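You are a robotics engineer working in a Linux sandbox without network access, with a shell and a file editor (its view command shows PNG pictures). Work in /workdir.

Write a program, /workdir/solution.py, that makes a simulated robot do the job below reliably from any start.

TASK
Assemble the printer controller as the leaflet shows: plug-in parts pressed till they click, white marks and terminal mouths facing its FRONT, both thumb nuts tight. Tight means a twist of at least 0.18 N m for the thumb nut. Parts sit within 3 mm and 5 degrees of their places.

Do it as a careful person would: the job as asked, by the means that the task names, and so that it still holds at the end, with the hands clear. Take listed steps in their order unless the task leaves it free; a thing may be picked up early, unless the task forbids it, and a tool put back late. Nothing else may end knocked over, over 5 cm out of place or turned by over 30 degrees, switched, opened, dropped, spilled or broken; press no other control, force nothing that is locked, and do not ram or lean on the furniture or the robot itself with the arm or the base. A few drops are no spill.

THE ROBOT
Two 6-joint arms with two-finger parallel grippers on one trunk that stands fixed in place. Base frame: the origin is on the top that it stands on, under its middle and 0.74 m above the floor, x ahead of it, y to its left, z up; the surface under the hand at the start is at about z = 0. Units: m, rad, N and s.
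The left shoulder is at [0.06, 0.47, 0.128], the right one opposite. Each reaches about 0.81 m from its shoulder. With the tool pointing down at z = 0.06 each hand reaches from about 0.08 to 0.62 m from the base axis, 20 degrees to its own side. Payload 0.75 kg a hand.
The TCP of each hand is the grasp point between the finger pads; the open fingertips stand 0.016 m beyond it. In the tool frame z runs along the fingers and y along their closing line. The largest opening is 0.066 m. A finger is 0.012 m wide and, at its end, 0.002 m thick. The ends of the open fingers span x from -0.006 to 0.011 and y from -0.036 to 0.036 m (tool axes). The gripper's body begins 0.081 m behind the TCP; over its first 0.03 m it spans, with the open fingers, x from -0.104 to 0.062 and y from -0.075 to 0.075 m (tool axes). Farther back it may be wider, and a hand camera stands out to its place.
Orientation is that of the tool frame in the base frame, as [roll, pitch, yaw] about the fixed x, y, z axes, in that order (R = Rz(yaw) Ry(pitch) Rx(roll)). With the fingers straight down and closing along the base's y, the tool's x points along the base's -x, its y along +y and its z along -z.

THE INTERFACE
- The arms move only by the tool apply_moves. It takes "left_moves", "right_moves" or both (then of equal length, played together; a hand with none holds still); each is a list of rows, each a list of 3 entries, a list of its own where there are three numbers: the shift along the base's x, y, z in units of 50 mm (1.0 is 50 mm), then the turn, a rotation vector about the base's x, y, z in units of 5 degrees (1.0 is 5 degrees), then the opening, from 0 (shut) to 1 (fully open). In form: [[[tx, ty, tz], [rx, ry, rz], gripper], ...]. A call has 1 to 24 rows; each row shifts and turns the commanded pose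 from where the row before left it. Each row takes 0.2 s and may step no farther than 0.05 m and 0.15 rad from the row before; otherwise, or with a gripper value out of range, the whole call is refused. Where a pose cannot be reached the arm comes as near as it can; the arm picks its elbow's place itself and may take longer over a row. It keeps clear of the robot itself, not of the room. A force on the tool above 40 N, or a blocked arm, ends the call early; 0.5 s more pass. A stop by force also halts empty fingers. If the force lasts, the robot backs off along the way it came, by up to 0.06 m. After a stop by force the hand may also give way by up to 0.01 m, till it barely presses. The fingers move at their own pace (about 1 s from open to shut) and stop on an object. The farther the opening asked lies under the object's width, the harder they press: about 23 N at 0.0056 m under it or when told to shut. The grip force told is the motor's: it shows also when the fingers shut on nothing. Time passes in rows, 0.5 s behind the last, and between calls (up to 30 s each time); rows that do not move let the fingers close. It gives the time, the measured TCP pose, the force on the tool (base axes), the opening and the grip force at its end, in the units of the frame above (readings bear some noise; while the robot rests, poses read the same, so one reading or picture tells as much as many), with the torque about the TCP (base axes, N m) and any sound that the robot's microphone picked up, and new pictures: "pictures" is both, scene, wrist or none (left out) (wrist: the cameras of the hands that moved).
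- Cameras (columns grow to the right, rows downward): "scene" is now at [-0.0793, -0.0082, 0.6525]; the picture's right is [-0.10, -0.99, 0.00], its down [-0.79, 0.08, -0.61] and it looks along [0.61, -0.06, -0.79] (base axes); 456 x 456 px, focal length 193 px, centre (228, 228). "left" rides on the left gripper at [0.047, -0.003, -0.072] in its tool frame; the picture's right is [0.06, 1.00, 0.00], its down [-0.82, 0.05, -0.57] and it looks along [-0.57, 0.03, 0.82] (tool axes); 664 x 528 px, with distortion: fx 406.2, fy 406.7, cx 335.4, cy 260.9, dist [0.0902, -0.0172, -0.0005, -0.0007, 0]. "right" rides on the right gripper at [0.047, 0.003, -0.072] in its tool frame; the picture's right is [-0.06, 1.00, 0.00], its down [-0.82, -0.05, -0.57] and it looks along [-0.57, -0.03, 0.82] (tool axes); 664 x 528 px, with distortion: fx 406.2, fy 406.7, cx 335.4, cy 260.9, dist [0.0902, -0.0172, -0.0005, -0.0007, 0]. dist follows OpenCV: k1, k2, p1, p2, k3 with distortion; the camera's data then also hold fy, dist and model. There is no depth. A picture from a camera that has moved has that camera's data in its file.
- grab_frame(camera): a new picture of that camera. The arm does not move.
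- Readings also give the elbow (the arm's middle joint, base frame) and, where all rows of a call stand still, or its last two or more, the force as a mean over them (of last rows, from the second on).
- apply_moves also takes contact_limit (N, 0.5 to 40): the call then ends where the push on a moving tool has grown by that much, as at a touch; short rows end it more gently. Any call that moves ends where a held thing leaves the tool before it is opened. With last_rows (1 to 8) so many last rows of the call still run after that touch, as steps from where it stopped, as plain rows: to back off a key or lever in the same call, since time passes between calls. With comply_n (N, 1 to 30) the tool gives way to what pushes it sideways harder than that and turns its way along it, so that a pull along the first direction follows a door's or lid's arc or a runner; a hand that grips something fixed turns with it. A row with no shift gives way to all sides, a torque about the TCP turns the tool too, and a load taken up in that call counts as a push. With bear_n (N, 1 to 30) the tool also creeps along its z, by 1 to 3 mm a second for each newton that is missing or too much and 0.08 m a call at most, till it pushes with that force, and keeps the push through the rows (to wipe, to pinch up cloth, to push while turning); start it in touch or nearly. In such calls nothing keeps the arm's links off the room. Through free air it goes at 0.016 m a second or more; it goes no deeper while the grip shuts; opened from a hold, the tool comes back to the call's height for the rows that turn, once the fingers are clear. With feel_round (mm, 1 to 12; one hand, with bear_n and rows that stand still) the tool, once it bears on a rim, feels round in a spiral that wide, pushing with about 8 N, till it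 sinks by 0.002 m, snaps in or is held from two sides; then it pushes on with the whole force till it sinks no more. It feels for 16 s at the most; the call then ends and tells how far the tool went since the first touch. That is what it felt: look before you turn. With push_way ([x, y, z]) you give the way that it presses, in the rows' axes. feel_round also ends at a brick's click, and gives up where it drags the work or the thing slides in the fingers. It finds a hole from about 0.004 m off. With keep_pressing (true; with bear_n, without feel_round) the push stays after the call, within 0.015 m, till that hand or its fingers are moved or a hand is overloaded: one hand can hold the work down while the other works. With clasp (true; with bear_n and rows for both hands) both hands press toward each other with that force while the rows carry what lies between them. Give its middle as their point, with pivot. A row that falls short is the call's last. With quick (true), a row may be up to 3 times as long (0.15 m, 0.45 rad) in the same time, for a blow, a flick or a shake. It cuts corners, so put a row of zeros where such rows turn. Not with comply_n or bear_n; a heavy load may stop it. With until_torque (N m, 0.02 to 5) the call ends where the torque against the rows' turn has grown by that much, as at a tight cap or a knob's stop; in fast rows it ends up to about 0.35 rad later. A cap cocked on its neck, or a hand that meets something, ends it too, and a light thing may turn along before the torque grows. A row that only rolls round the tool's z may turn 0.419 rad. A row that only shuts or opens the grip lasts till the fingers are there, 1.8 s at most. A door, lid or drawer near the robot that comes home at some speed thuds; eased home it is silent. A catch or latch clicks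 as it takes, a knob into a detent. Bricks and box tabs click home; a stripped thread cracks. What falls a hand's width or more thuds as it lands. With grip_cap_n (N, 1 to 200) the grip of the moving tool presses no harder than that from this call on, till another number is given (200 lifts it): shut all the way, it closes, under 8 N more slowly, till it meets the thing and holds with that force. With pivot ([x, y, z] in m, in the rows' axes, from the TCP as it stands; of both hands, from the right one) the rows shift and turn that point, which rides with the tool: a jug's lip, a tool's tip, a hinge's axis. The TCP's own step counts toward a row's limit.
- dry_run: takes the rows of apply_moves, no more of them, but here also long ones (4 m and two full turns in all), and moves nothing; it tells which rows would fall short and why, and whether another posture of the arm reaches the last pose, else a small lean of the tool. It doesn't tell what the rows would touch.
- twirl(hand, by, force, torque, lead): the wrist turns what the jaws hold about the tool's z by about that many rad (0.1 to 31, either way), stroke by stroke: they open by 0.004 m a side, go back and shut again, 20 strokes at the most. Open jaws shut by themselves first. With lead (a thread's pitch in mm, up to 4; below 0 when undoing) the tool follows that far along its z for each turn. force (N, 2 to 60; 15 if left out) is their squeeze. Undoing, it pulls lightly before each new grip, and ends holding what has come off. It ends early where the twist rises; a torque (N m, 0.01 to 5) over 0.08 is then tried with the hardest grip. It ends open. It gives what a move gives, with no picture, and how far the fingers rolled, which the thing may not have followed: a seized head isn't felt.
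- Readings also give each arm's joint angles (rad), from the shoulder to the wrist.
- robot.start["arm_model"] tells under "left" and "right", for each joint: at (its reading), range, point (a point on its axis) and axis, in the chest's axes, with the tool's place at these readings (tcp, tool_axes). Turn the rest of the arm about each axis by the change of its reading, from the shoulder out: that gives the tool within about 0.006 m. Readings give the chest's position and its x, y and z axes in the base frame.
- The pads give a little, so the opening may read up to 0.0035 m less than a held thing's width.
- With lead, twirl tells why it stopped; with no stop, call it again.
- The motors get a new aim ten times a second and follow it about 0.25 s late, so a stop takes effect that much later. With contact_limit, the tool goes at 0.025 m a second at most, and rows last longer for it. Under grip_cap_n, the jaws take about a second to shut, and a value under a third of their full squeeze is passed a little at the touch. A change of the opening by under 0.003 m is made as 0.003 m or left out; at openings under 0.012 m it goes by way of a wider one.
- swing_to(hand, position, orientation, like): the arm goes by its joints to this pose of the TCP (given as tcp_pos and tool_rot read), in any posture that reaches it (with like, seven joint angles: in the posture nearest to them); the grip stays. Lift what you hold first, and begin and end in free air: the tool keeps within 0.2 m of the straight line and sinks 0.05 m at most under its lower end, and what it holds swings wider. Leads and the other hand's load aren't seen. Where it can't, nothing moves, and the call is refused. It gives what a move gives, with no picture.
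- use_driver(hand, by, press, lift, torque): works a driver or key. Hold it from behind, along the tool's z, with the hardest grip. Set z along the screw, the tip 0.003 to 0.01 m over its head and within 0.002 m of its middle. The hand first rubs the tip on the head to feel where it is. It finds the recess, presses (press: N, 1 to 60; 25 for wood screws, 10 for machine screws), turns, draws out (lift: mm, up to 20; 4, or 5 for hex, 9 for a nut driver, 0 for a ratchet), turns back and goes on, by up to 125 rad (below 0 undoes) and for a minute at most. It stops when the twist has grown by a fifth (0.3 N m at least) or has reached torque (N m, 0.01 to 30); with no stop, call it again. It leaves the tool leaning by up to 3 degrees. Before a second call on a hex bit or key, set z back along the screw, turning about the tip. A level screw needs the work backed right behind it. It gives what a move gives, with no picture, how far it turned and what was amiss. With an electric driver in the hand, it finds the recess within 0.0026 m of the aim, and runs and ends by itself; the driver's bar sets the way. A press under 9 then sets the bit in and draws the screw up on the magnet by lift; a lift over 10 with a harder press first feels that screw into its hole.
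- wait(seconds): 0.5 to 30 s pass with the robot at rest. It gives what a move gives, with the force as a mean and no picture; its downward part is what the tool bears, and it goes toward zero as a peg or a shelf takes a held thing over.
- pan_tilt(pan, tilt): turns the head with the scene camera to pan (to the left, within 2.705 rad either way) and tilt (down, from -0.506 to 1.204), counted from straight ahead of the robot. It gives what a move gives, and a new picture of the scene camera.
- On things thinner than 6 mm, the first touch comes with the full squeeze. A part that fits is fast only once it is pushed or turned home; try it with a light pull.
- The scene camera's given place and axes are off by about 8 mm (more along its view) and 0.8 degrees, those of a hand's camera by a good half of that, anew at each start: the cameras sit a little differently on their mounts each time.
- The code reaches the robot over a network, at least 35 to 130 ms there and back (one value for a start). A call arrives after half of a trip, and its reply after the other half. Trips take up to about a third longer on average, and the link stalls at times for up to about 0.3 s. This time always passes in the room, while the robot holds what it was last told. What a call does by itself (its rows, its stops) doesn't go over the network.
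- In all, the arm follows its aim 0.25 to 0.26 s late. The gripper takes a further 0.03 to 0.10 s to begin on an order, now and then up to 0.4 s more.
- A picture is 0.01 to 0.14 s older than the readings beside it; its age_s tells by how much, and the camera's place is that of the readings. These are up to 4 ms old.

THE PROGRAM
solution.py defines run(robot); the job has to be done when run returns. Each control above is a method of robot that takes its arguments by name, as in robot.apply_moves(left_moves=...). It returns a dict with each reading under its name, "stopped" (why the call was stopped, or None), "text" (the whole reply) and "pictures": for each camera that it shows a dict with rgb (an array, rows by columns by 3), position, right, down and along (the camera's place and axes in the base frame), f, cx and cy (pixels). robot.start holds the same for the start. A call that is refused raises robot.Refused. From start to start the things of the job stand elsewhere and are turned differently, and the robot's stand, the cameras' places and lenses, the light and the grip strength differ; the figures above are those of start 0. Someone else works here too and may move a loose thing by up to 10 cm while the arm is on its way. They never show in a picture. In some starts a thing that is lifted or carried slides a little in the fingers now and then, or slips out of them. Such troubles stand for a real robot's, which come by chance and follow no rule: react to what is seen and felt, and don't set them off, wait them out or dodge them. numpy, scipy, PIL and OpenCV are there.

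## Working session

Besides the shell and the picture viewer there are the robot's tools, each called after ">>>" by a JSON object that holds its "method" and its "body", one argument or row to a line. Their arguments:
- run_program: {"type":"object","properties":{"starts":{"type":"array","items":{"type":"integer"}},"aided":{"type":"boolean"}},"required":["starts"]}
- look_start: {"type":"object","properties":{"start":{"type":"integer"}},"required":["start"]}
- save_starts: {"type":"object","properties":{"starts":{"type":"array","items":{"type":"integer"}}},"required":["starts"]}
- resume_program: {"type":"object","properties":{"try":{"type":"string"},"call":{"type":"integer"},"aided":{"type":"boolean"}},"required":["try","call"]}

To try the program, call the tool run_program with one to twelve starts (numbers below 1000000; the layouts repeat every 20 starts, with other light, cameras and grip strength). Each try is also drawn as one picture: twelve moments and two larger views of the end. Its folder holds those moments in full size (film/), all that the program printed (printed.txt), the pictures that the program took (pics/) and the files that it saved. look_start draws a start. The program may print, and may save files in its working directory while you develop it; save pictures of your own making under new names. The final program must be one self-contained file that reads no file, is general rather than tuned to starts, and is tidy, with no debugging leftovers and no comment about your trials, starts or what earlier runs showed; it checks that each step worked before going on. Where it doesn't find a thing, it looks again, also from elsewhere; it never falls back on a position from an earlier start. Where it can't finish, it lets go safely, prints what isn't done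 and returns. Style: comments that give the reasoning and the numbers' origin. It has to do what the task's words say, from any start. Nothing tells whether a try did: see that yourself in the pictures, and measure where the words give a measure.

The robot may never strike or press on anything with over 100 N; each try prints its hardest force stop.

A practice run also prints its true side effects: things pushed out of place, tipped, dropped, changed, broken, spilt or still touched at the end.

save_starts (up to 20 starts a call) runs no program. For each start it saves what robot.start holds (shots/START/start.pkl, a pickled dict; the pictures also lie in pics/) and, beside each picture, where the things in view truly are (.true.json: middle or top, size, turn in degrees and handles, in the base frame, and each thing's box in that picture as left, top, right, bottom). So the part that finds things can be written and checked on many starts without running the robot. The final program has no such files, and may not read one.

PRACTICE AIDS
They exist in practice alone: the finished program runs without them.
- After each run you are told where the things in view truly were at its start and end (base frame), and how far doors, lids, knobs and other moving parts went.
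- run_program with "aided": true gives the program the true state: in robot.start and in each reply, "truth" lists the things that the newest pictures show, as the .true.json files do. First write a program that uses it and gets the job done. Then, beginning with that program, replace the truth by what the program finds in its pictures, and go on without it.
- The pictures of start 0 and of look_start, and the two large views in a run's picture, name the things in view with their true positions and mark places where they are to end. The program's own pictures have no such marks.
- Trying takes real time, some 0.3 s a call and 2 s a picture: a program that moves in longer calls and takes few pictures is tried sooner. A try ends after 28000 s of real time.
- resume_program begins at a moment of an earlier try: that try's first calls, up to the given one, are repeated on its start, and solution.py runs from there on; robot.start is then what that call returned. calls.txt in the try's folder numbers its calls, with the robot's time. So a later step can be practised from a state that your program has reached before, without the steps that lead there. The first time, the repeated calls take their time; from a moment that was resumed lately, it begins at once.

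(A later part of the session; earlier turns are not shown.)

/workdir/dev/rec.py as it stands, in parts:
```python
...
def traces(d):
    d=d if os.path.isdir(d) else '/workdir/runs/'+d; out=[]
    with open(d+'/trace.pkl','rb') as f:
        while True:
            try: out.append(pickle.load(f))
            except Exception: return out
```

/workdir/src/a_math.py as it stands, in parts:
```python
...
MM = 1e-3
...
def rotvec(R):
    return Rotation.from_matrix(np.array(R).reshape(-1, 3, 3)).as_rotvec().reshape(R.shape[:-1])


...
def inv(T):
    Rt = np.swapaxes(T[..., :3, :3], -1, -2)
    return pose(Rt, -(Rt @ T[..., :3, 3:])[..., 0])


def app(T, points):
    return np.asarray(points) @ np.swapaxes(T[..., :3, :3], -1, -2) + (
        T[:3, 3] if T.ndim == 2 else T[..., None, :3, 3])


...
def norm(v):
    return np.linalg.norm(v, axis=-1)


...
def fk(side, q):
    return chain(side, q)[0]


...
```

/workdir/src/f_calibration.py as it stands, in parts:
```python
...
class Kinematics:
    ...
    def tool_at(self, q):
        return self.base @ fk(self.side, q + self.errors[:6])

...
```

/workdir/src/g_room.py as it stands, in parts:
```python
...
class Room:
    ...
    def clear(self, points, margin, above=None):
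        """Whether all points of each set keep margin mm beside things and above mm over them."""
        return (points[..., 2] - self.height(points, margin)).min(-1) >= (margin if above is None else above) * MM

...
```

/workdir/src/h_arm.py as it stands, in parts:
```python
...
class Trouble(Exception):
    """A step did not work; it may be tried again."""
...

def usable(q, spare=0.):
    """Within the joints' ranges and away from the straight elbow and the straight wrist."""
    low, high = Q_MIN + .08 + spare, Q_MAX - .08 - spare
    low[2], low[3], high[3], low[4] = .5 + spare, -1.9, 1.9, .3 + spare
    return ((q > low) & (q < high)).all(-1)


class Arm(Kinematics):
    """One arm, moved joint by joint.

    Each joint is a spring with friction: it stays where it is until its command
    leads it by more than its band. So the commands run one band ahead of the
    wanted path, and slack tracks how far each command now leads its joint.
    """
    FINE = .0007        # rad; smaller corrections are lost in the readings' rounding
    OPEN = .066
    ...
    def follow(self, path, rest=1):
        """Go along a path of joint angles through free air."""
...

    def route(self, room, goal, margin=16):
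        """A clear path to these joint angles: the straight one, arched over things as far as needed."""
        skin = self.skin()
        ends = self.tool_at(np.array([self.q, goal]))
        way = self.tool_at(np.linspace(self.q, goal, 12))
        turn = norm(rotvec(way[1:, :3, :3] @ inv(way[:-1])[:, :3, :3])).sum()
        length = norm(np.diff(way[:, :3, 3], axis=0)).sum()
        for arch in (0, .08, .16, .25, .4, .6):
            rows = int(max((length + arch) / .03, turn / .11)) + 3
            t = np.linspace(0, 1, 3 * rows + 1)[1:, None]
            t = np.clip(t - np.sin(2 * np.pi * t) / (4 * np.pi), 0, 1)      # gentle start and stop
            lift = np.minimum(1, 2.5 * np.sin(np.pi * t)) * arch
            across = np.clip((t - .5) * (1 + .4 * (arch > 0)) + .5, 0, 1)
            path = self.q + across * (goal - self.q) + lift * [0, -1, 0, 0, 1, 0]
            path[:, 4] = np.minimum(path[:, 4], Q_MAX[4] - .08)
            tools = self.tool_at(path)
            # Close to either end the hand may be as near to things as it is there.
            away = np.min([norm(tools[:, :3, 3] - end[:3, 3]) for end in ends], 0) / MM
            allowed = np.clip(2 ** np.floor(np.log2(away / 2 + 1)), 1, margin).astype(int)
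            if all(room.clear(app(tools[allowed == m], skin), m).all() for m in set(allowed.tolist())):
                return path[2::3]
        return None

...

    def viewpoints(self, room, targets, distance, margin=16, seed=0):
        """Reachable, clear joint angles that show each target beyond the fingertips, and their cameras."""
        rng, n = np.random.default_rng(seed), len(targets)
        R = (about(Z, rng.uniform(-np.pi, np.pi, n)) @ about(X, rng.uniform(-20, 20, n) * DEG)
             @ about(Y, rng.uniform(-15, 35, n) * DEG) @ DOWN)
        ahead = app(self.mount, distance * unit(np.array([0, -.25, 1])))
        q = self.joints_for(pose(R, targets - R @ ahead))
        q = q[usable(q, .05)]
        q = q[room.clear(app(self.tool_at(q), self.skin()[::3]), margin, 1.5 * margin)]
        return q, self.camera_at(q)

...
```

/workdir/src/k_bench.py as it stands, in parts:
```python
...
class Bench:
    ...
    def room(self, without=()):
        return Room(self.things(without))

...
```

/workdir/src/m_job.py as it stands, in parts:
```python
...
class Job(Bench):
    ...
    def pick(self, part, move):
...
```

```bash
cd /workdir && cat src/i_parts.py src/j_grasps.py dev/lib.py
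```

```text
# ------------------------------------------------------------ small parts

def directions(count):
    """Directions spread evenly over the sphere."""
    z, a = 1 - (2 * np.arange(count) + 1) / count, np.arange(count) * np.pi * (3 - 5 ** .5)
    return np.c_[np.sqrt(1 - z * z) * np.cos(a), np.sqrt(1 - z * z) * np.sin(a), z]


class Kind:
    """A kind of small part. alike are the turns that leave it as it was."""
    SIDES, SPOTS = directions(160), 80

    def __init__(self, name, pieces, count, colours, grips, alike=(np.eye(4),), round_=False, solid=None):
        self.name, self.pieces, self.count, self.colours = name, pieces, count, colours
        self.grips, self.alike, self.round = np.array(grips) * MM, np.array(alike), round_
        self.solid = solid or Solid(pieces, .7)
        self.middle, self.hull = self.solid.middle, self.solid.corners
        self.skin = skin(pieces, 3 if self.solid.radius < .05 else 10)
        spins = pose(about(Z, np.arange(0, 360, 15 if round_ else 360) * DEG))
        self.turns = (self.alike[:, None] @ spins).reshape(-1, 4, 4)

    def looks(self):
        """For each side it may be seen from: spots that show, their materials and the area (mm2) of each."""
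        steps = np.arange(-self.solid.radius, self.solid.radius, MM)
        rays, out = np.c_[grid(steps, steps) / .25, np.ones(len(steps) ** 2)], []
        for side in self.SIDES:
            M = pose(turn_onto(side, -Z), .25 * Z) @ pose(p=-self.middle)
            depth, face = self.solid.cast(M, rays)
            hit = np.flatnonzero(face >= 0)
            few = hit[np.linspace(0, len(hit) - 1, self.SPOTS).astype(int)]
            out.append((app(inv(M), rays[few] * depth[few, None]) - self.middle,
                        self.solid.materials[face[few]], len(hit) / self.SPOTS))
        spots, materials, area = map(np.array, zip(*out))
        return np.float32(spots), materials, area

    def attitudes(self):
        """Orientations to start a search from, some 20 degrees apart; the likeliest come exactly."""
        ups = np.vstack([np.eye(3), -np.eye(3), directions(90)])
        if self.round:
            return turn_onto(Z, np.vstack([ups, about(Z, np.arange(18) * 20 * DEG) @ X]))
        return (about(Z, np.arange(18) * 20 * DEG)[:, None] @ turn_onto(ups, Z)).reshape(-1, 3, 3)

    def apart(self, A, B):
        """The angle between two poses, as far as it makes a difference."""
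        same = B @ self.alike
        if self.round:
            return angle(A[:3, 2], same[:, :3, 2]).min()
        return norm(rotvec(same[:, :3, :3] @ A[:3, :3].T)).min()


DRIVER = Kind("motor driver", driver(PD), 5, (BLUE, PURPLE), [(0, 1.4, 15), (0, 0, 7)])
MODULE = Kind("network module", module(PN), 1, (BLUE,), [(0, 1.8, 13), (0, 0, 7)])
BLUE_FUSE = Kind("blue fuse", fuse(PU, BLUE), 1, (BLUE,), [(0, 0, 13)], (np.eye(4), HALF_TURN))
RED_FUSE = Kind("red fuse", fuse(PU, RED), 1, (RED,), [(0, 0, 13)], (np.eye(4), HALF_TURN))
TERMINAL = Kind("terminal block", terminal(PT), 4, (GREEN,), [(0, 0, 15)])
PILLAR = Kind("pillar", pillar(PP), 2, (WHITE,), [(0, 0, 26), (0, 0, 17)], (np.eye(4), pose(about(X, np.pi), .034 * Z)), True)
NUT = Kind("thumb nut", nut(PK), 2, (DARK,), [(0, 0, 10)], round_=True)
MAIN_BOARD = Kind("main board", BOARD, 1, (), [(0, -3.1, 14)], solid=LANDMARKS["board"])
FAN_BRIDGE = Kind("fan bridge", BRIDGE, 1, (), [(0, 0, 10)], (np.eye(4), HALF_TURN), solid=LANDMARKS["bridge"])
KINDS = [DRIVER, MODULE, BLUE_FUSE, RED_FUSE, TERMINAL, PILLAR, NUT]


class Part:
    def __init__(self, kind, T, merit=0., agreed=0., lead=0.):
        self.kind, self.T, self.merit, self.agreed, self.lead = kind, T, merit, agreed, lead

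    @property
    def middle(self):
        return app(self.T, self.kind.middle)

    @property
    def worth(self):
        """Its merit as a share of what a flawless match would have."""
        _, materials, area = self.kind.looks
        return self.merit / np.mean(Evidence.FOR[materials].sum(1) * area)

    @property
    def tilt(self):
        return angle((self.T @ self.kind.alike)[:, :3, 2], Z).min()


class Evidence:
    """For each pixel of a picture (at half size), what it says for or against each material being there."""
    # Grey and dark are also the colours of the kit board and its shadows, so they prove less.
    FOR = np.float32([0, 1, 1, 1, 1, .5, .6, .8, .15, 0])
    AGAINST = np.float32([0, .7, .7, .7, .7, .3, .7, .5, .7, 0])

    def __init__(self, shot, things):
        self.shot, self.eye = shot, shot.T[:3, 3]
        small = cv2.resize(shot.rgb, None, fx=.5, fy=.5, interpolation=cv2.INTER_AREA)
        fits = likeness(small / shot.white)
        fits[..., WHITE] = self.paleness(small)
        self.gain = np.float16(fits * self.FOR - (1 - fits) * self.AGAINST) * shot.free[::2, ::2, None]
        for pieces, T in things:
            self.explain(pieces, T)

    def paleness(self, small):
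        """White plastic in the shade is no brighter than the kit board, but a trace less blue."""
        light, tint = tint_of(cv2.medianBlur(small, 3) / self.shot.white)
        warmth = np.float32(tint @ [16, -22])       # 0 for the kit board, 1 for white, 5 for the table
        bare = (norm(tint) < .03) & (light > .5)

        def behind(values, usual):
            levels = np.uint8(np.clip(np.where(bare, values - usual, 0) * 100 + 128, 0, 255))[::2, ::2].copy()
            return cv2.resize((cv2.medianBlur(levels, 25) - 128.) / 100, values.shape[::-1]) + usual

        usual_warmth, usual_light = (np.median(warmth[bare]), np.median(light[bare])) if bare.mean() > .1 else (0, 1)
        sign = ramp(warmth - behind(warmth, usual_warmth), .2, .55) + ramp(light / behind(light, usual_light), 1.1, 1.3)
        return np.minimum(sign, 1) * ramp(light, .4, .6) * ramp(norm(tint - [.022, -.03]), .06, .035)

    def explain(self, pieces, T):
        """Pixels that a known thing accounts for speak for nothing else of its colours."""
        M = inv(self.shot.T) @ T
        covered = self.shot.cover(pieces, M, 8 if pieces is LEAFLET else 3)[::2, ::2] > 0
        materials = list(range(HIDDEN) if pieces is LEAFLET else {piece[2] for piece in pieces} | {DARK, WHITE, GREY})
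        gain = self.gain[covered]
        gain[:, materials] = np.minimum(gain[:, materials], 0)
        self.gain[covered] = gain

    def merit(self, kind, R, middles):
        """The evidence (mm2) for a part in each of these orientations and places."""
        spots, materials, area = kind.looks
        side = (np.einsum("ni,nij->nj", self.eye - middles, R) @ kind.SIDES.T).argmax(1)
        back = inv(self.shot.T)
        P = spots[side] @ np.float32(back[:3, :3] @ R).swapaxes(1, 2) + np.float32(app(back, middles))[:, None]
        u, v = (np.clip(P[..., k] / P[..., 2] * np.float32(self.shot.f[k] / 2) + np.float32(self.shot.c[k] / 2 + .25),
                        0, self.gain.shape[1 - k] - 1).astype(np.int32) for k in (0, 1))
        return self.gain[v, u, materials[side]].sum(1, dtype=np.float32) * area[side]

    def sees(self, point, radius=.012):
        """The share of a ball round this point that shows."""
        P = app(inv(self.shot.T), point) + radius * np.array([[0, 0, 0], X, -X, Y, -Y])
        return self.shot.shows(P).mean()


def best_evidence(evidence, point, count=4):
    """The nearest pictures that show this point, if possible from different sides."""
    shown = [(e.sees(point) ** 2 / norm(e.eye - point), e) for e in evidence]
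    shown, chosen = [[worth, e] for worth, e in shown if worth > 1.2], []
    while shown and len(chosen) < count:
        shown.sort(key=lambda entry: entry[0])
        chosen.append(shown.pop()[1])
        for entry in shown:
            entry[0] *= .6 + .4 * ramp(angle(entry[1].eye - point, chosen[-1].eye - point), 0, .4)
    return chosen


def sites(evidence, points, materials, radius=.007):
    """How strongly the pictures agree on a patch of these materials round each point."""
    total, seen, least = np.zeros(len(points)), np.zeros(len(points)), np.ones(len(points))
    for e in evidence:
        P = app(inv(e.shot.T), points)
        shown = np.flatnonzero(e.shot.shows(P) & (P[:, 2] < .4))
        if len(shown):
            size = int(radius * e.shot.f[0] / np.median(P[shown, 2])) | 1
            patch = np.float32(np.maximum(e.gain[..., materials].max(-1), 0)) / e.FOR[materials[0]]
            u, v = (e.shot.project(P[shown]) / 2).astype(int).T
            strength = cv2.blur(patch, (size, size))[v, u]
            total[shown] += strength
            seen[shown] += 1
            least[shown] = np.minimum(least[shown], strength)
    return (total + least * (seen > 0)) / (seen + 2)


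def search(kind, evidence, point, floor, rounds=6):
    """The pose of a part of this kind near the point that the pictures support best.

    All orientations are scored by their colours, the best are improved by random
    steps, and the edges are fitted last. lead tells how far the runner-up,
    turned otherwise, is behind.
    """
    rng = np.random.default_rng(0)

    def lowest(R):
        return (R[:, 2] @ (kind.hull - kind.middle).T).min(1)

    def merit(R, middles):
        # A part neither sinks into the floor nor hovers above the pockets' rims.
        above = (middles[:, 2] + lowest(R) - floor[0]) / MM
        wrong = np.maximum(-1 - above, 0) + np.maximum(above - (floor[1] - floor[0]) / MM - 1, 0)
        return np.mean([e.merit(kind, R, middles) for e in evidence], 0) - 15 * wrong

    R = kind.attitudes
    middles = np.tile(point, (len(R), 1))
    if len(R) < 500:
        R, middles = np.tile(R, (8, 1, 1)), np.tile(middles, (8, 1)) + rng.normal(0, .004, (8 * len(R), 3))
    middles[:, 2] = np.clip(middles[:, 2], floor[0] - lowest(R), floor[1] - lowest(R))
    scores = merit(R, middles)
    for k, keep in enumerate((90, 60, 40, 24, 16, 12)[:rounds]):
        best = np.argsort(-scores)[:keep]
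        size = np.r_[0, np.ones(1200 // keep // 2)][:, None] * .75 ** k
        steps = rng.normal(size=(2, keep, len(size), 3)) * size
        R = (rot(steps[0] * 9 * DEG) @ R[best, None]).reshape(-1, 3, 3)
        middles = (middles[best, None] + steps[1] * 2.5 * MM).reshape(-1, 3)
        scores = merit(R, middles)
        best = scores.reshape(keep, -1).argmax(1) + np.arange(keep) * len(size)
        R, middles, scores = R[best], middles[best], scores[best]
    found, tried = [], []
    for k in np.argsort(-scores):
        T = pose(R[k], middles[k] - R[k] @ kind.middle)
        if len(tried) < 4 and scores[k] > .6 * scores.max() and all(kind.apart(T, old) > 15 * DEG for old in tried):
            tried.append(T)
            fit = Fit(kind.solid, [e.shot for e in evidence], T, (4, 3, 2), (.002, .2))
            colours = merit(fit.T[None, :3, :3], app(fit.T, kind.middle)[None])[0]
            found.append(Part(kind, fit.T, colours * (.4 + fit.agreed) if colours > 0 else colours, fit.agreed))
    if not found:
        return None
    found.sort(key=lambda part: -part.merit)
    rivals = [part.merit for part in found if kind.apart(part.T, found[0].T) > 25 * DEG]
    found[0].lead = 1 - max(rivals, default=0) / max(found[0].merit, 1)
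    return found[0]


def floor_under(room, point):
    """The lowest and the highest that a part near this point can rest on."""
    near = room.height(point + grid(*[np.arange(-.014, .015, .002)] * 2, [0]))
    return near.min(), min(near.max(), near.min() + .025)


def find_parts(evidence, room, points, wanted):
    """Parts of the wanted kinds near these points; room holds what they may rest on.

    The colours are gone through from the plainest to the faintest. Each part
    found explains its pixels, so that they are not taken for another.
    """
    found = []
    points = points[room.height(points) < .03]
    points = np.vstack([points + (np.minimum(room.height(points), KIT_TOP) + z)[:, None] * Z for z in (.005, .012, .019)])
    for colour in (GREEN, RED, BLUE, DARK, WHITE):
        kinds = [kind for kind in set(wanted) if kind.colours[0] == colour]
        if not kinds:
            continue
        materials = sorted({m for kind in kinds for m in kind.colours})
        strength, failed = sites(evidence, points, materials), 0
        while strength.max() > .1 and failed < 5:
            point = points[strength.argmax()]
            near = norm((points - point)[:, :2]) < .012
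            point = np.average(points[near], 0, strength[near] ** 4)
            strength[near], chosen = 0, best_evidence(evidence, point)
            options = [search(kind, chosen, point, floor_under(room, point)) for kind in kinds if chosen]
            part = max(filter(None, options), key=lambda part: part.merit, default=None)
            if part is None or part.worth < .2 or part.agreed < .42 or any(norm(part.middle - other.middle) < .009 for other in found):
                failed += 1
                trace("rejected", point=point, part=part and (part.kind.name, part.merit, part.agreed))  #dev
                continue
            found.append(part)
            for e in evidence:
                e.explain(part.kind.pieces, part.T)
            near = (norm(points - part.middle) < .05) & (strength > 0)
            strength[near] = sites(evidence, points[near], materials)
    return found


# ----------------------------------------------------------------- grasps
TIP = np.array([3.5, 0, 16]) * MM       # the middle of the fingers' ends, in the tool frame


class Grasps:
    """The ways to hold a kind of part: tool poses in its frame, with width and cost.

    The fingers close along one of its axes and come from any side. A grasp
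    counts if the pads get a fair patch of flat face, and nothing that stands
    out farther is within 1.5 mm of their outline.
    """

    def __init__(self, kind):
        tools, widths, areas = [], [], []
        offsets = grid([-2.5, 0, 2.5], [0], [-1, 1.5, 4, 7]) * MM
        if kind is NUT:     # it is to be turned about the tool's z
            offsets[:, 0] = (offsets[:, 0] * .3 + TIP[0])
        approaches = DOWN @ about(Y, np.arange(48) * 7.5 * DEG)
        if not kind.round:
            approaches = np.vstack([other @ approaches @ half for other in rot([0 * X, X * np.pi / 2, Z * np.pi / 2])
                                    for half in about(Z, [0, np.pi])])
        for grip in kind.grips:
            cloud = skin(kind.pieces, 1)
            cloud = cloud[norm(cloud - grip) < .035] - grip
            for R in approaches:
                x, y, z = np.moveaxis(np.float32(cloud @ R)[None] - np.float32(offsets - TIP)[:, None], -1, 0) / MM
                out = np.maximum(z - 16, np.maximum(-1.6 - .366 * (16 - z) - x, x - 8.5 - .172 * (16 - z)))
                lo, hi = np.where(out < 1.5, y, 99).min(1), np.where(out < 1.5, y, -99).max(1)
                area = np.minimum(*(np.sum((out < -.7) & (abs(y - end[:, None]) < .5), 1) for end in (lo, hi)))
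                for k in np.flatnonzero((area >= 10) & (hi - lo < 50)):
                    tools.append(pose(R, grip + R @ (offsets[k] - TIP + (lo[k] + hi[k]) / 2 * MM * Y)))
                    widths.append((hi[k] - lo[k]) * MM)
                    areas.append(area[k])
        self.tools, self.widths, self.areas = np.array(tools), np.array(widths), np.array(areas)
        self.costs = 8 / np.sqrt(np.minimum(self.areas, 130)) - .7


@functools.cache
def grasps_of(kind):
    return Grasps(kind)


def on_floor(kind, R):
    """Poses in these orientations that touch z = 0, the part's middle over the origin."""
    p = -R @ kind.middle
    p[..., 2] = -(R[..., 2, :] @ kind.hull.T).min(-1)
    return pose(R, p)


@functools.cache
def rests_of(kind):
    """Ways to stand on a flat floor, each with the tilted poses from which the part falls that way."""
    rests = []
    for down in np.vstack([-np.eye(3), np.eye(3), ConvexHull(kind.hull).equations[:, :3]]):
        if any(angle(down, -rest[2, :3]) < 3 * DEG for rest, _ in rests):
            continue
        rest = on_floor(kind, turn_onto(down, -Z))
        corners, middle = app(rest, kind.hull) / MM, app(rest, kind.middle) / MM
        foot = cv2.convexHull(np.float32(corners[corners[:, 2] < .2, :2]))
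        tipping = np.arctan2(cv2.pointPolygonTest(foot, (0, 0), True), middle[2]) / DEG
        if tipping > 14 and abs(down[:2]).min() < .01:
            tilts = [about(axis, sign * tilt * DEG) for axis in (X, Y) for sign in (-1, 1)
                     for tilt in (14, 28) if tilt < tipping - 10]
            rests.append((rest, on_floor(kind, np.array([np.eye(3)] + tilts) @ rest[:3, :3])))
    return rests


def hand_cost(room, tools, widths):
    """The cost of the hand's lean and of its nearness to things, with the fingers this far apart."""
    lean = angle(tools[:, :3, 2], -Z)
    cost = np.where(lean < 56 * DEG, (lean / (45 * DEG)) ** 2, np.inf)
    for batch in np.array_split(np.flatnonzero(np.isfinite(cost)), len(tools) // 500 + 1):
        T = np.float32(tools[batch])
        palm = app(T, np.float32(PALM_SKIN))
        free = room.clear(palm, 8, 6) & room.clear(palm - .04 * T[:, None, :3, 2], 8, 6)
        cost[batch] += np.where(free, .4 * ~room.clear(palm, 16, 12), np.inf)
        batch, T = batch[free], T[free]
        half = np.float32(widths[batch, None] / 2) * T[:, :3, 1]
        points = np.hstack([app(T, np.float32(FINGER_SKIN * [1, side, 1])) + side * half[:, None] for side in (-1, 1)])
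        cost[batch] += np.where(room.clear(points, 1, .3), .3 * ~room.clear(points, 2, 1.8) + .3 * ~room.clear(points, 4, .3), np.inf)
    return cost


def reach_cost(arm, tools):
    """The cost of nearness to the joints' limits, at these poses and some way above them."""
    q = arm.joints_for(np.stack([tools, shifted(tools, .03 * Z)]))
    return np.where(usable(q, -.1).all(0), .5 * ~usable(q).all(0) + .3 * ~usable(q, .2).all(0), np.inf)


GAPS = (3.5 * MM, 2 * MM)       # between each finger and the part, before it is gripped
RELEASE_GAP = 1.8 * MM


def option_costs(arms, room, kind, poses, gaps, which=slice(None)):
    """For each arm and grasp: the least cost of the hand at one of these poses of the part, that pose and the gap."""
    grasps = grasps_of(kind)
    tools = poses[:, None] @ grasps.tools[which]
    widths = np.broadcast_to(grasps.widths[which], tools.shape[:2])
    cost = np.full((len(gaps), len(poses), len(arms), tools.shape[1]), np.inf)
    steep = np.nonzero(tools[..., 2, 2] < -.55)
    if len(steep[0]):
        reach = np.array([reach_cost(arm, tools[steep]) for arm in arms]).T
        near = np.isfinite(reach).any(1)
        i, j = steep[0][near], steep[1][near]
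        for k, gap in enumerate(gaps):
            cost[k, i, :, j] = reach[near] + (hand_cost(room, tools[i, j], widths[i, j] + 2 * gap) + .7 * k)[:, None]
    return cost


class Move:
    """One arm takes the part, seen as lying at start, by a grasp and brings it to end."""

    def __init__(self, cost, arm, kind, g, start, gap, end, final):
        grasps = grasps_of(kind)
        self.cost, self.arm, self.kind, self.start, self.gap, self.end, self.final = cost, arm, kind, start, gap, end, final
        self.grasp, self.width = grasps.tools[g], grasps.widths[g]


def plan_move(arms, room, part, seat, spots, doubt):
    """The first move of the cheapest way from where the part lies to its seat, or None.

    Where no one grasp suits both ends, or only an awkward one, the part is first
    set down at one of the spots: turned, stood up or within the other arm's reach.
    doubt is added at random to the grasps' costs, so that a second try differs from the first.
    """
    kind, grasps = part.kind, grasps_of(part.kind)
    starts, seats = part.T @ kind.turns, seat @ kind.turns
    taking = option_costs(arms, room, kind, starts, GAPS)
    seating = 1.5 * option_costs(arms, room, kind, seats, [RELEASE_GAP])[0]
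    if kind is NUT:
        seating[..., abs(grasps.tools[:, 2, 2]) < .999] = np.inf
    take = taking.min((0, 1)) + grasps.costs + doubt * np.random.default_rng(int(doubt * 100)).random(len(grasps.costs))
    give = seating.min(0) + .5 * grasps.costs

    def move(cost, a, g, end, final):
        gap, start = np.unravel_index(taking[:, :, a, g].argmin(), taking.shape[:2])
        return Move(cost, arms[a], kind, g, starts[start], GAPS[gap], end, final)

    a, g = np.unravel_index((take + give).argmin(), take.shape)
    best = move(take[a, g] + give[a, g], a, g, seats[seating[:, a, g].argmin()], True)
    setting_down, bare = 2., Room([])
    if best.cost < setting_down + take.min() + give.min() or kind.solid.radius > .05:
        return best if np.isfinite(best.cost) else None
    places = np.array([flat(*spot, yaw) for spot in spots for yaw in np.arange(12) * 30 * DEG])

    def via(T, before, gap):
        """Costs by place, arm and grasp, for the few grasps that suit both the bare floor and the other end."""
        some = np.flatnonzero(np.isfinite(before).any(0) & ((T @ grasps.tools)[:, 2, 2] < -.55))
        rough = before[:, some] + hand_cost(bare, T @ grasps.tools[some], grasps.widths[some])
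        some = some[np.unique(np.argsort(rough)[:, :20])]
        return some, before[:, some] + option_costs(arms, room, kind, places @ T, [gap], some)[0]

    for rest, releases in rests_of(kind):
        # Where even a second move would not do, each step toward upright counts as progress.
        tilt = angle((rest @ kind.alike)[:, :3, 2], Z).min()
        onward = np.min([via(rest @ same, give + .5 * grasps.costs, GAPS[0])[1].min((1, 2), initial=12 + 2 * tilt)
                         for same in kind.alike], 0)
        for release in releases:
            some, cost = via(release, take, GAPS[0])
            if len(some):
                cost += onward[:, None, None] + setting_down + angle(release[2, :3], rest[2, :3])
                k, a, g = np.unravel_index(cost.argmin(), cost.shape)
                if cost[k, a, g] < best.cost:
                    best = move(cost[k, a, g], a, some[g], places[k] @ release, False)
    return best if np.isfinite(best.cost) else None
import os; os.environ['OMP_NUM_THREADS']=os.environ['OPENBLAS_NUM_THREADS']='1'
import glob, pickle, time, sys
for _f in sorted(glob.glob('/workdir/src/*.py')): exec(compile(open(_f).read(),_f,'exec'))
from rec import load, pic, trace, traces
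np.set_printoptions(precision=2,suppress=True,linewidth=200)
def save(n,im): cv2.imwrite('/workdir/pics/'+n+'.png',np.ascontiguousarray(im[:,:,::-1]))
def tile(ims,n):
    h=max(i.shape[0] for i in ims); w=max(i.shape[1] for i in ims)
    ims=[np.pad(i,((0,h-i.shape[0]),(0,w-i.shape[1]),(0,0))) for i in ims]; ims+=[np.zeros_like(ims[0])]*(-len(ims)%n)
    return np.vstack([np.hstack(ims[k:k+n]) for k in range(0,len(ims),n)])
def readT(r,h): return pose(Rotation.from_euler('xyz',r[h+'_tool_rot']).as_matrix(),r[h+'_tcp_pos'])
def camT(p):
    u,_,v=np.linalg.svd(np.array([p['right'],p['down'],p['along']]).T); return pose(u@v,p['position'])
def draw(v,items=(),k=1,gamma=.75,im=None,at=None,half=60):
    "items: (solid,T world); at: crop round this world point"
    o=np.zeros(2); src=v.rgb
    if at is not None:
        o=np.clip(np.round(v.pixels(at)),0,v.size)-half; src=np.pad(src,((half,half),(half,half),(0,0)))[int(o[1])+half:int(o[1])+3*half,int(o[0])+half:int(o[0])+3*half]
    im=cv2.resize((255*(src/255.)**gamma).astype(np.uint8),None,fx=k,fy=k,interpolation=cv2.INTER_CUBIC)
    for S,T in items:
        M=inv(v.T)@T; i,n,m=S.edges(v,M)
        for u in (v.project(app(M,S.points[i]))-o+.5)*k-.5: cv2.circle(im,(int(round(u[0])),int(round(u[1]))),0,(255,255,0),-1)
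    return im
def fitcad(make,P,free,sets,reaches=(4,3,3,2,2),step=1.,leeway=(.002,.05),prior=1.):
    "sets: [views,T,args]; poses free, shape shared"
    P=dict(P); nf=len(free)
    for reach in reaches:
        H=np.eye(nf)/prior**2; g=np.zeros(nf); ag=[]; cache={}
        for st in sets:
            A=[];Bm=[];W=[];E=[]; vs,T,args=st[:3]; lw=st[3] if len(st)>3 else leeway
            f=Fit.__new__(Fit); f.T=T; f.pivot=None; pairs=[]
            for v,a in zip(vs,args or [()]*len(vs)):
                if a not in cache:
                    S=Solid(make(P,*a),step); d=[]
                    for k in free:
                        e=(Solid(make({**P,k:P[k]+.01},*a),1e3).ends-S.ends)/.01; d.append(e[S.edge,0]*(1-S.share[:,None])+e[S.edge,1]*S.share[:,None])
                    cache[a]=S,np.array(d).reshape(nf,-1,3)
                S,d=cache[a]
                if f.pivot is None: f.pivot=app(T,S.middle)
                M=inv(v.T)@T; i,n,m=S.edges(v,M)
                if len(i)<8: continue
                px=v.project(app(M,S.points[i])); off,sure=seek_edges(v,px,n,m,reach); e,J,_=f.misses(v,S.points[i],n,px+off[:,None]*n,sure)
                A.append(J); Bm.append(np.einsum('ni,kni->nk',J[:,:3]@T[:3,:3],d[:,i])); W.append(sure/(1+(e/max(.7,.4*reach))**2)**2/4); E.append(e)
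            if not A: continue
            A,Bm,W,E=map(np.concatenate,(A,Bm,W,E)); Ai=np.linalg.inv(A.T@(A*W[:,None])+np.diag(np.repeat(lw,6//len(lw))**-2.)); C=A.T@(Bm*W[:,None]); b=A.T@(W*E)
            H+=Bm.T@(Bm*W[:,None])-C.T@Ai@C; g+=Bm.T@(W*E)-C.T@Ai@b; ag.append((st,Ai,C,b,f.pivot,np.mean((abs(E)<1)&(W>.02))))
        dx=np.linalg.solve(H,g)
        for k,a in zip(free,dx): P[k]+=a
        for st,Ai,C,b,pv,_ in ag: st[1]=nudge(st[1],Ai@(b-C@dx),pv)
    sd=np.sqrt(np.diag(np.linalg.inv(H)))
    print(', '.join('%s=%.2f(%.2f)'%(k,P[k],s) for k,s in zip(free,sd))); print('agreed',np.round([a[-1] for a in ag],2)[:30])
    return P
def calibrated(s):
    L=load(f'009_start{s}'); c,places=pickle.load(open(f'/workdir/dev/cal{s}.pkl','rb')); arms={}
    for h,(m,e,w) in c.items(): a=arms[h]=Kinematics(h,m); a.set_errors(e); a.white=w
    return L,arms,places,lambda r,h: Shot(arms[h],pic(r,h),ik(h,readT(r,h)),r[h+'_grip_width'])
GOOD=(2,6,8,10,13,16,18,19)
def truth_parts(L,places):
    "true small parts, shifted into the calibrated frame"
    tr={}
    for r in L:
        for t in r.get('truth',[]):
            if max(t['size'])<.04: tr[(t['name'],*np.round(t['centre'],3))]=t
    b=[u for r in L for u in r.get('truth',[]) if u['name']=='main board'][0]; G=places['board']@inv(flat(*b['centre'][:2],.021,b['yaw']*DEG))
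    return [dict(t,c=app(G,np.array(t['centre'])),a=t['yaw']*DEG+yaw_of(G)) for t in tr.values()]
```

>>> {"method": "run_program", "body": {
  "starts": [2,4,6],
  "aided": true
}}

```text
start 2: the program crashed; ended at 202 s after 82 calls; force stops 0; side effects: none; picture: runs/018_start2/film.png
truly, at the start (base frame, m): controller chassis middle [0.348, 0.018, 0.042], turned -90.0 degrees; main board middle [0.282, 0.268, 0.031], turned -90.0 degrees; bridge pillar middle [0.47, 0.044, 0.026], turned -100.0 degrees; bridge pillar middle [0.393, -0.191, 0.026], turned 137.0 degrees; fan bridge middle [0.429, 0.267, 0.027], turned -90.0 degrees; motor driver middle [0.325, -0.114, 0.02], turned 80.0 degrees; motor driver middle [0.462, -0.029, 0.02], turned 141.0 degrees; motor driver middle [0.346, -0.292, 0.02], turned -77.0 degrees; motor driver middle [0.491, -0.323, 0.02], turned 12.0 degrees; motor driver middle [0.298, -0.382, 0.01], turned -109.0 degrees; network module middle [0.307, -0.157, 0.021], turned -90.0 degrees; flat fuse middle [0.404, -0.268, 0.012], turned 4.0 degrees; terminal block middle [0.206, -0.118, 0.016], turned -30.0 degrees; terminal block middle [0.244, -0.379, 0.007], turned 126.0 degrees; terminal block middle [0.212, -0.219, 0.016], turned -172.0 degrees; terminal block middle [0.163, -0.211, 0.007], turned -97.0 degrees
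truly, at the end (base frame, m): controller chassis middle [0.348, 0.018, 0.042], turned -90.0 degrees; main board middle [0.282, 0.268, 0.031], turned -90.0 degrees; bridge pillar middle [0.393, -0.191, 0.026], turned 137.0 degrees; fan bridge middle [0.429, 0.267, 0.027], turned -90.0 degrees; motor driver middle [0.325, -0.114, 0.02], turned 80.0 degrees; motor driver middle [0.346, -0.292, 0.02], turned -77.0 degrees; motor driver middle [0.491, -0.323, 0.02], turned 12.0 degrees; motor driver middle [0.298, -0.382, 0.01], turned -109.0 degrees; network module middle [0.307, -0.157, 0.021], turned -90.0 degrees; flat fuse middle [0.404, -0.268, 0.012], turned 4.0 degrees; flat fuse middle [0.337, -0.244, 0.012], turned 20.0 degrees; terminal block middle [0.206, -0.118, 0.016], turned -30.0 degrees; terminal block middle [0.244, -0.379, 0.007], turned 126.0 degrees; terminal block middle [0.212, -0.219, 0.016], turned -172.0 degrees; terminal block middle [0.163, -0.211, 0.007], turned -97.0 degrees; thumb nut middle [0.442, -0.248, 0.017], turned -90.0 degrees
Traceback (most recent call last):
  File "solution.py", line 1868, in run
    def run(robot): cv2.setNumThreads(1); _run(_rec.Rec(robot))
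                                          ~~~~^^^^^^^^^^^^^^^^^
  File "solution.py", line 1854, in run
    b=Job(robot); b.look_over(); shots=b.calibrate(); b.survey(b.right,(-.06,-.46),(.58,.2),[s for s in shots if s.arm is b.right]); del shots; checkpoint(b)
                                                      ~~~~~~~~^^^^^^^^^^^^^^^^^^^^^^^^^^^^^^^^^^^^^^^^^^^^^^^^^^^^^^^^^^^^^^^^^^^^^
  File "solution.py", line 1599, in survey
    arm.travel(room, chosen.pop(arm.effort(np.array(chosen)).argmin()), 32)
    ~~~~~~~~~~^^^^^^^^^^^^^^^^^^^^^^^^^^^^^^^^^^^^^^^^^^^^^^^^^^^^^^^^^^^^^
  File "solution.py", line 1031, in travel
    raise Trouble(f"no clear way for the {self.side} arm")
<run_path>.Trouble: no clear way for the right arm

start 4: the program crashed; ended at 126 s after 51 calls; force stops 0; side effects: none; picture: runs/018_start4/film.png
truly, at the start (base frame, m): controller chassis middle [0.299, 0.038, 0.042], turned -90.0 degrees; main board middle [0.231, 0.287, 0.031], turned -90.0 degrees; bridge pillar middle [0.432, -0.132, 0.026], turned -38.0 degrees; bridge pillar middle [0.427, -0.08, 0.026], turned 19.0 degrees; fan bridge middle [0.378, 0.288, 0.027], turned -90.0 degrees; motor driver middle [0.349, -0.105, 0.021], turned 116.0 degrees; motor driver middle [0.425, -0.033, 0.02], turned -15.0 degrees; motor driver middle [0.324, -0.209, 0.022], turned -90.0 degrees; motor driver middle [0.441, -0.249, 0.02], turned 105.0 degrees; motor driver middle [0.292, -0.327, 0.02], turned -126.0 degrees; network module middle [0.261, -0.107, 0.018], turned -93.0 degrees; terminal block middle [0.045, -0.086, 0.007], turned 46.0 degrees; terminal block middle [0.125, -0.301, 0.009], turned 147.0 degrees; terminal block middle [0.028, -0.203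, 0.007], turned -42.0 degrees; terminal block middle [0.157, -0.26, 0.016], turned 11.0 degrees; thumb nut middle [0.393, -0.19, 0.017], turned 105.0 degrees
truly, at the end (base frame, m): controller chassis middle [0.299, 0.038, 0.042], turned -90.0 degrees; main board middle [0.231, 0.287, 0.031], turned -90.0 degrees; fan bridge middle [0.378, 0.288, 0.027], turned -90.0 degrees; motor driver middle [0.324, -0.209, 0.022], turned -90.0 degrees; motor driver middle [0.292, -0.327, 0.02], turned -126.0 degrees; network module middle [0.261, -0.107, 0.018], turned -93.0 degrees; terminal block middle [0.045, -0.086, 0.007], turned 46.0 degrees; terminal block middle [0.028, -0.203, 0.007], turned -42.0 degrees; terminal block middle [0.157, -0.26, 0.016], turned 11.0 degrees; controller kit board middle [0.294, 0.038, 0.01], turned -90.0 degrees; controller leaflet middle [0.566, 0.084, 0.133], turned -90.0 degrees
Traceback (most recent call last):
  File "solution.py", line 1868, in run
    def run(robot): cv2.setNumThreads(1); _run(_rec.Rec(robot))
                                          ~~~~^^^^^^^^^^^^^^^^^
  File "solution.py", line 1854, in run
    b=Job(robot); b.look_over(); shots=b.calibrate(); b.survey(b.right,(-.06,-.46),(.58,.2),[s for s in shots if s.arm is b.right]); del shots; checkpoint(b)
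                                                      ~~~~~~~~^^^^^^^^^^^^^^^^^^^^^^^^^^^^^^^^^^^^^^^^^^^^^^^^^^^^^^^^^^^^^^^^^^^^^
  File "solution.py", line 1599, in survey
    arm.travel(room, chosen.pop(arm.effort(np.array(chosen)).argmin()), 32)
    ~~~~~~~~~~^^^^^^^^^^^^^^^^^^^^^^^^^^^^^^^^^^^^^^^^^^^^^^^^^^^^^^^^^^^^^
  File "solution.py", line 1031, in travel
    raise Trouble(f"no clear way for the {self.side} arm")
<run_path>.Trouble: no clear way for the right arm

start 6: the program crashed; ended at 139 s after 57 calls; force stops 0; side effects: none; picture: runs/018_start6/film.png
truly, at the start (base frame, m): controller chassis middle [0.345, 0.0, 0.042], turned -90.0 degrees; main board middle [0.278, 0.25, 0.031], turned -90.0 degrees; bridge pillar middle [0.479, 0.113, 0.026], turned -99.0 degrees; bridge pillar middle [0.342, -0.13, 0.026], turned 153.0 degrees; fan bridge middle [0.425, 0.25, 0.027], turned -90.0 degrees; motor driver middle [0.478, -0.189, 0.02], turned -155.0 degrees; motor driver middle [0.458, -0.012, 0.02], turned -126.0 degrees; motor driver middle [0.521, -0.27, 0.01], turned 156.0 degrees; motor driver middle [0.394, -0.319, 0.02], turned -118.0 degrees; motor driver middle [0.374, -0.367, 0.02], turned 56.0 degrees; network module middle [0.482, -0.101, 0.018], turned 165.0 degrees; flat fuse middle [0.292, -0.382, 0.006], turned -108.0 degrees; flat fuse middle [0.332, -0.224, 0.012], turned -36.0 degrees; terminal block middle [0.108, -0.118, 0.007], turned 92.0 degrees; terminal block middle [0.066, -0.272, 0.007], turned 0.0 degrees; terminal block middle [0.203, -0.385, 0.007], turned -58.0 degrees
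truly, at the end (base frame, m): controller chassis middle [0.345, 0.0, 0.042], turned -90.0 degrees; main board middle [0.278, 0.25, 0.031], turned -90.0 degrees; bridge pillar middle [0.479, 0.113, 0.026], turned -99.0 degrees; bridge pillar middle [0.342, -0.13, 0.026], turned 153.0 degrees; fan bridge middle [0.425, 0.25, 0.027], turned -90.0 degrees; motor driver middle [0.478, -0.189, 0.02], turned -155.0 degrees; motor driver middle [0.458, -0.012, 0.02], turned -126.0 degrees; motor driver middle [0.521, -0.27, 0.01], turned 156.0 degrees; motor driver middle [0.394, -0.319, 0.02], turned -118.0 degrees; motor driver middle [0.374, -0.367, 0.02], turned 56.0 degrees; network module middle [0.482, -0.101, 0.018], turned 165.0 degrees; terminal block middle [0.108, -0.118, 0.007], turned 92.0 degrees; terminal block middle [0.168, -0.273, 0.011], turned -59.0 degrees; terminal block middle [0.203, -0.385, 0.007], turned -58.0 degrees; thumb nut middle [0.454, -0.248, 0.017], turned -120.0 degrees; thumb nut middle [0.44, -0.325, 0.017], turned -90.0 degrees
Traceback (most recent call last):
  File "solution.py", line 1868, in run
    def run(robot): cv2.setNumThreads(1); _run(_rec.Rec(robot))
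                                          ~~~~^^^^^^^^^^^^^^^^^
  File "solution.py", line 1854, in run
    b=Job(robot); b.look_over(); shots=b.calibrate(); b.survey(b.right,(-.06,-.46),(.58,.2),[s for s in shots if s.arm is b.right]); del shots; checkpoint(b)
                                                      ~~~~~~~~^^^^^^^^^^^^^^^^^^^^^^^^^^^^^^^^^^^^^^^^^^^^^^^^^^^^^^^^^^^^^^^^^^^^^
  File "solution.py", line 1599, in survey
    arm.travel(room, chosen.pop(arm.effort(np.array(chosen)).argmin()), 32)
    ~~~~~~~~~~^^^^^^^^^^^^^^^^^^^^^^^^^^^^^^^^^^^^^^^^^^^^^^^^^^^^^^^^^^^^^
  File "solution.py", line 1031, in travel
    raise Trouble(f"no clear way for the {self.side} arm")
<run_path>.Trouble: no clear way for the right arm
```

```bash
cd /workdir && cat src/f_calibration.py | sed -n 1,75p; cat > dev/r1.py <<'E'
from lib import *
for s in (2,4,6):
    tr=traces(f'018_start{s}'); se=[t for t in tr if t['kind']=='send']
    c=[t for t in tr if t['kind']=='calibrated'][0]
    print(s,'misses',np.round(c['misses'].max(),1),c['votes'])
    for t in se[-14::2]: print(t['q'],fk(t['side'],t['q'])[:3,3])
E
cd dev && python r1.py
```

```text
# ------------------------------------------------------------ calibration

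class Kinematics:
    """Where an arm's tool and camera truly are, given the joint angles that it reads.

    The errors are an offset in each joint, a shift and turn of the camera on
    its mount and a shift and turn of the shoulder. SPREAD holds their usual
    sizes; together they make the millimetres and 2 to 6 degrees of the data sheet.
    """
    SPREAD = np.r_[np.array([1.5, .7, .7, 4, 1.5, 1.5]) * DEG, [5 * MM] * 3, [.4 * DEG] * 3,
                   6 * MM, 6 * MM, 3 * MM, [.4 * DEG] * 3]

    def __init__(self, side, given_mount):
        self.side, self.given_mount, self.white = side, given_mount, np.float32([160] * 3)
        self.set_errors(np.zeros(18))

    def set_errors(self, errors):
        self.errors = errors
        self.mount = self.given_mount @ pose(rot(errors[9:12]), errors[6:9])
        self.base = nudge(np.eye(4), errors[12:18], SHOULDER[self.side])

    def tool_at(self, q):
        return self.base @ fk(self.side, q + self.errors[:6])

    def camera_at(self, q):
        return self.tool_at(q) @ self.mount

    def joints_for(self, T):
        return ik(self.side, inv(self.base) @ T) - self.errors[:6]


class Shot(View):
    """A hand camera's picture, with the joint angles and the opening it was taken at."""

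    def __init__(self, arm, picture, q, width):
        super().__init__(picture, None)
        self.arm, self.q, self.width = arm, q, width
        self.refresh()

    def refresh(self):
        """Take over what is now known of the arm."""
        self.T, self.white, self.free = self.arm.camera_at(self.q), self.arm.white, self.lit
        self.hide(fingers(self.width / MM), inv(self.arm.mount), 6)
        return self


class Sighting:
    """A fitted thing as the camera saw it, and how far that can be trusted in each way."""

    def __init__(self, name, shot, fit):
        self.name, self.arm, self.q = name, shot.arm, shot.q
        self.M, self.pivot = inv(shot.T) @ fit.T, app(inv(shot.T), fit.pivot)
        R = np.kron(np.eye(2), shot.T[:3, :3])
        # However sharp the picture, the error model itself is good to 0.3 mm and 0.1 degrees only.
        doubt = np.linalg.inv(R.T @ fit.firmness @ R + np.eye(6)) + np.diag(np.repeat([.3 * MM, .1 * DEG], 3) ** 2)
        self.scale = np.linalg.cholesky(np.linalg.inv(doubt)).T


def adjust(arms, places, rough, sightings):
    """The arms' errors and the places of the things on the table that explain all sightings best."""
    names = list(places)
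    # The head camera's rough places share a large error and have small ones of their own.
    spread = np.r_[np.tile(Kinematics.SPREAD, len(arms)), .03, .03, .03, np.tile([.004, .004, .03], len(names))]
    groups = [[s for s in sightings if s.arm is arm] for arm in arms]
    groups = [[np.array([getattr(s, key) for s in group]) for key in ("q", "M", "pivot", "scale", "name")]
              for group in groups]

    def misses(values):
        errors, moves = np.split(values * spread, [18 * len(arms)])
        shared, *own_moves = [flat(x, y, 0, yaw) for x, y, yaw in moves.reshape(-1, 3)]
        for name, move in zip(names, own_moves):
            places[name] = shared @ rough[name] @ move
        out = [values]
2 misses 4.4 {'kit': np.float64(460.0), 'chassis': np.float64(233.0), 'board': np.float64(559.0), 'bridge': np.float64(0.0)}
[ 1.17  0.76  0.75  0.13  1.19 -2.92] [0.29 0.12 0.15]
[ 1.3   0.13  1.65 -0.41  1.38 -1.69] [ 0.24 -0.11  0.17]
[ 1.65 -0.36  2.24 -0.52  1.34 -1.2 ] [ 0.14 -0.24  0.16]
[ 1.92 -0.32  2.24 -0.38  1.58 -1.31] [ 0.07 -0.28  0.16]
[ 1.79 -0.07  1.93  0.11  1.66  0.44] [-0.02 -0.23  0.16]
[ 2.03 -0.04  1.9  -0.08  1.03  2.04] [-0.1  -0.12  0.15]
[ 2.2  -0.33  2.16  0.01  1.43  2.09] [-0.08 -0.29  0.16]
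4 misses 4.2 {'kit': np.float64(712.0), 'chassis': np.float64(318.0000000000004), 'board': np.float64(423.0), 'bridge': np.float64(0.0)}
[ 1.45 -0.46  2.34 -0.58  0.95 -1.86] [ 0.18 -0.21  0.17]
[ 0.57  0.38  1.31 -0.01  1.75 -1.98] [ 0.4  -0.25  0.16]
[ 1.35  0.8   0.58 -0.43  1.77 -1.85] [0.26 0.05 0.17]
[ 1.4   0.71  0.8  -0.09  1.42 -0.96] [0.18 0.1  0.14]
[ 1.24  0.62  0.99 -0.04  1.18 -0.77] [0.26 0.09 0.14]
[ 0.96  0.59  0.95 -0.05  1.5  -2.09] [ 0.37 -0.04  0.15]
[ 1.24  0.53  1.08  0.28  1.46 -2.14] [0.17 0.04 0.15]
6 misses 5.1 {'kit': np.float64(480.00000000000006), 'chassis': np.float64(311.0000000000002), 'board': np.float64(2153.0), 'bridge': np.float64(0.0)}
[ 1.97 -0.15  2.06 -0.47  1.1  -2.43] [ 0.01 -0.13  0.15]
[ 2.18  0.16  1.77 -0.66  1.16 -1.95] [-0.08 -0.07  0.15]
[ 2.3  -0.48  2.42 -0.67  0.94 -2.08] [-0.04 -0.21  0.15]
[ 2.37 -0.49  2.29 -0.14  1.47 -2.06] [-0.05 -0.33  0.16]
[ 2.42 -0.38  2.25 -0.17  1.6  -0.79] [-0.04 -0.33  0.16]
[ 2.45 -0.27  2.2  -0.18  1.72  0.29] [-0.04 -0.34  0.16]
[ 2.04 -0.12  2.01 -0.13  1.03  2.12] [-0.08 -0.15  0.15]
```

```bash
cd /workdir && python - <<'E'
s=open('src/h_arm.py').read()
a=s.index('    def route(self'); b=s.index('    def viewpoints')
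s=s[:a]+'''    def route(self, room, goal, margin):
        """A clear path to these joint angles: the straight one, else arched over things, else bent at random."""
        skin, rng = self.skin(), np.random.default_rng(0)
        ends = self.tool_at(np.array([self.q, goal]))
        low, high = (pick([self.q, goal, limit], 0) for pick, limit in ((np.min, Q_LOW), (np.max, Q_HIGH)))
        arch = np.array([0, -1, 0, 0, 1, 0])
        detours = [size * arch for size in (0, .08, .16, .25, .4)] + [
            size * (rng.normal(size=6) * [.6, .5, .7, .3, .5, 1] + .5 * arch) for size in np.linspace(.2, 1, 150)]

        def path(detour, count):
            t = np.linspace(0, 1, count + 1)[1:, None]
            t = np.clip(t - np.sin(2 * np.pi * t) / (4 * np.pi), 0, 1)      # gentle start and stop
            across = np.clip((t - .5) * (1 + .4 * detour.any()) + .5, 0, 1)
            return np.clip(self.q + across * (goal - self.q) + np.minimum(1, 2.5 * np.sin(np.pi * t)) * detour, low, high)

        for detour in detours:
            way = np.vstack([ends[:1], self.tool_at(path(detour, 24))])
            turn = norm(rotvec(way[1:, :3, :3] @ inv(way[:-1])[:, :3, :3])).sum()
            rows = int(max(norm(np.diff(way[:, :3, 3], axis=0)).sum() / .03, turn / .11)) + 3
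            tools = self.tool_at(path(detour, 3 * rows))
            # Close to either end the hand may be as near to things as it is there.
            away = np.min([norm(tools[:, :3, 3] - end[:3, 3]) for end in ends], 0) / MM
            allowed = np.clip(2 ** np.floor(np.log2(away / 2 + 1)), 1, margin).astype(int)
            if all(room.clear(app(tools[allowed == m], skin), m).all() for m in sorted(set(allowed.tolist()), reverse=True)):
                return path(detour, rows)
        return self.route(room, goal, margin // 2) if margin > 4 else None

    def travel(self, room, goal, margin=16):
        path = self.route(room, goal, margin)
        if path is None:
            raise Trouble(f"no clear way for the {self.side} arm")
        self.follow(path)

'''+s[b:]
a=s.index('def usable'); b=s.index('class Arm(')
s=s[:a]+'''def usable(q, spare=0.):
    return ((q > Q_LOW + spare) & (q < Q_HIGH - spare)).all(-1)


'''+s[b:]
open('src/h_arm.py','w').write(s)
s=open('src/a_math.py').read()
a=s.index('Q_MIN = '); b=s.index('DOWN = ')
s=s[:a]+'''# The ranges are narrowed by 0.08 rad, and keep away from the straight elbow and the straight wrist.
Q_LOW = np.array([-2.97, -1.73, .5, -1.9, .3, -2.97])
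Q_HIGH = np.array([2.97, 1.14, 3.02, 1.9, 2.12, 2.97])
'''+s[b:]
open('src/a_math.py','w').write(s)
E
grep -n "Q_M" src/*.py dev/lib.py dev/ck.py; sed -n 75,140p src/f_calibration.py
```

```text
        out = [values]
        for arm, own, (q, M, pivot, scale, seen) in zip(arms, errors.reshape(-1, 18), groups):
            arm.set_errors(own)
            if len(q):
                tools = arm.tool_at(q)
                things = np.array([places.get(name, tool) for name, tool in zip(seen, tools)])
                D = inv(tools @ arm.mount) @ things @ inv(M)
                gap = np.c_[np.einsum("nij,nj->ni", D[:, :3, :3], pivot) + D[:, :3, 3] - pivot, rotvec(D[:, :3, :3])]
                miss = np.einsum("nij,nj->ni", scale, gap)
                size = np.sum(miss ** 2, 1, keepdims=True) / 30 + 1e-9      # a false match counts little
                out.append((miss * np.sqrt(np.log1p(size) / size)).ravel())
        return np.concatenate(out)

    guess = np.r_[np.concatenate([arm.errors for arm in arms]), np.zeros(3 + 3 * len(names))] / spread
    return misses(least_squares(misses, guess, method="lm", ftol=1e-4).x)[len(guess):].reshape(-1, 6)


def sight_fingers(shots):
    """The open fingers show where the camera sits on its mount.

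    They stay put and are dark, so the brightest of several pictures outlines them best.
    """
    view = copy.copy(shots[0])
    view.rgb, view.free = np.max([shot.rgb for shot in shots], 0), view.lit
    solid, steps = Solid(fingers(view.width / MM), .3), np.arange(-15, 16) * MM
    tool = view.T @ inv(view.arm.mount)
    change = best_changes(view, [(solid, tool)], pose(p=grid(steps, steps, steps[::2])))[0]
    fit = Fit(solid, [view], view.T @ change @ inv(view.T) @ tool, (8, 5, 3, 2), (.004, .006), app(tool, .01 * Z))
    return [Sighting("fingers", view, fit)] if fit.agreed > .5 else []


def sight_landmarks(shot, places, votes, rough):
    """Sightings of the large things in one picture.

    With a rough arm the picture is first swung until their colours fall into
    place. Each is tried both ways round; votes count which way fitted better.
    """
    changes = [np.eye(4)]
    if rough:
        swing = np.arange(-10, 10.1, .8) * DEG
        things = [(LANDMARKS[name], T) for name, T in places.items()]
        changes += best_changes(shot, things, pose(rot(grid(swing, swing, swing[::2]))), 2)
    tried = []
    for change in changes:
        found = {}
        for name, T in places.items():
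            ways = [T, T @ HALF_TURN] if abs(votes[name]) < 200 and name != "bridge" else [T]
            found[name] = [Fit(LANDMARKS[name], [shot], shot.T @ change @ inv(shot.T) @ way,
                               (12, 8, 5, 3, 2) if rough else (5, 3, 2), (.01, .04)) for way in ways]
        tried.append((sum(max(0, *(fit.merit for fit in fits)) for fits in found.values()), found))
    sightings = []
    for name, fits in max(tried, key=lambda t: t[0])[1].items():
        best = max(fits, key=lambda fit: fit.merit)
        if best.count > 50 and best.agreed > .55:
            votes[name] += fits[0].merit - fits[-1].merit
            if best is not fits[0]:
                best.T = best.T @ HALF_TURN
            sightings.append(Sighting(name, shot, best))
    return sightings
```

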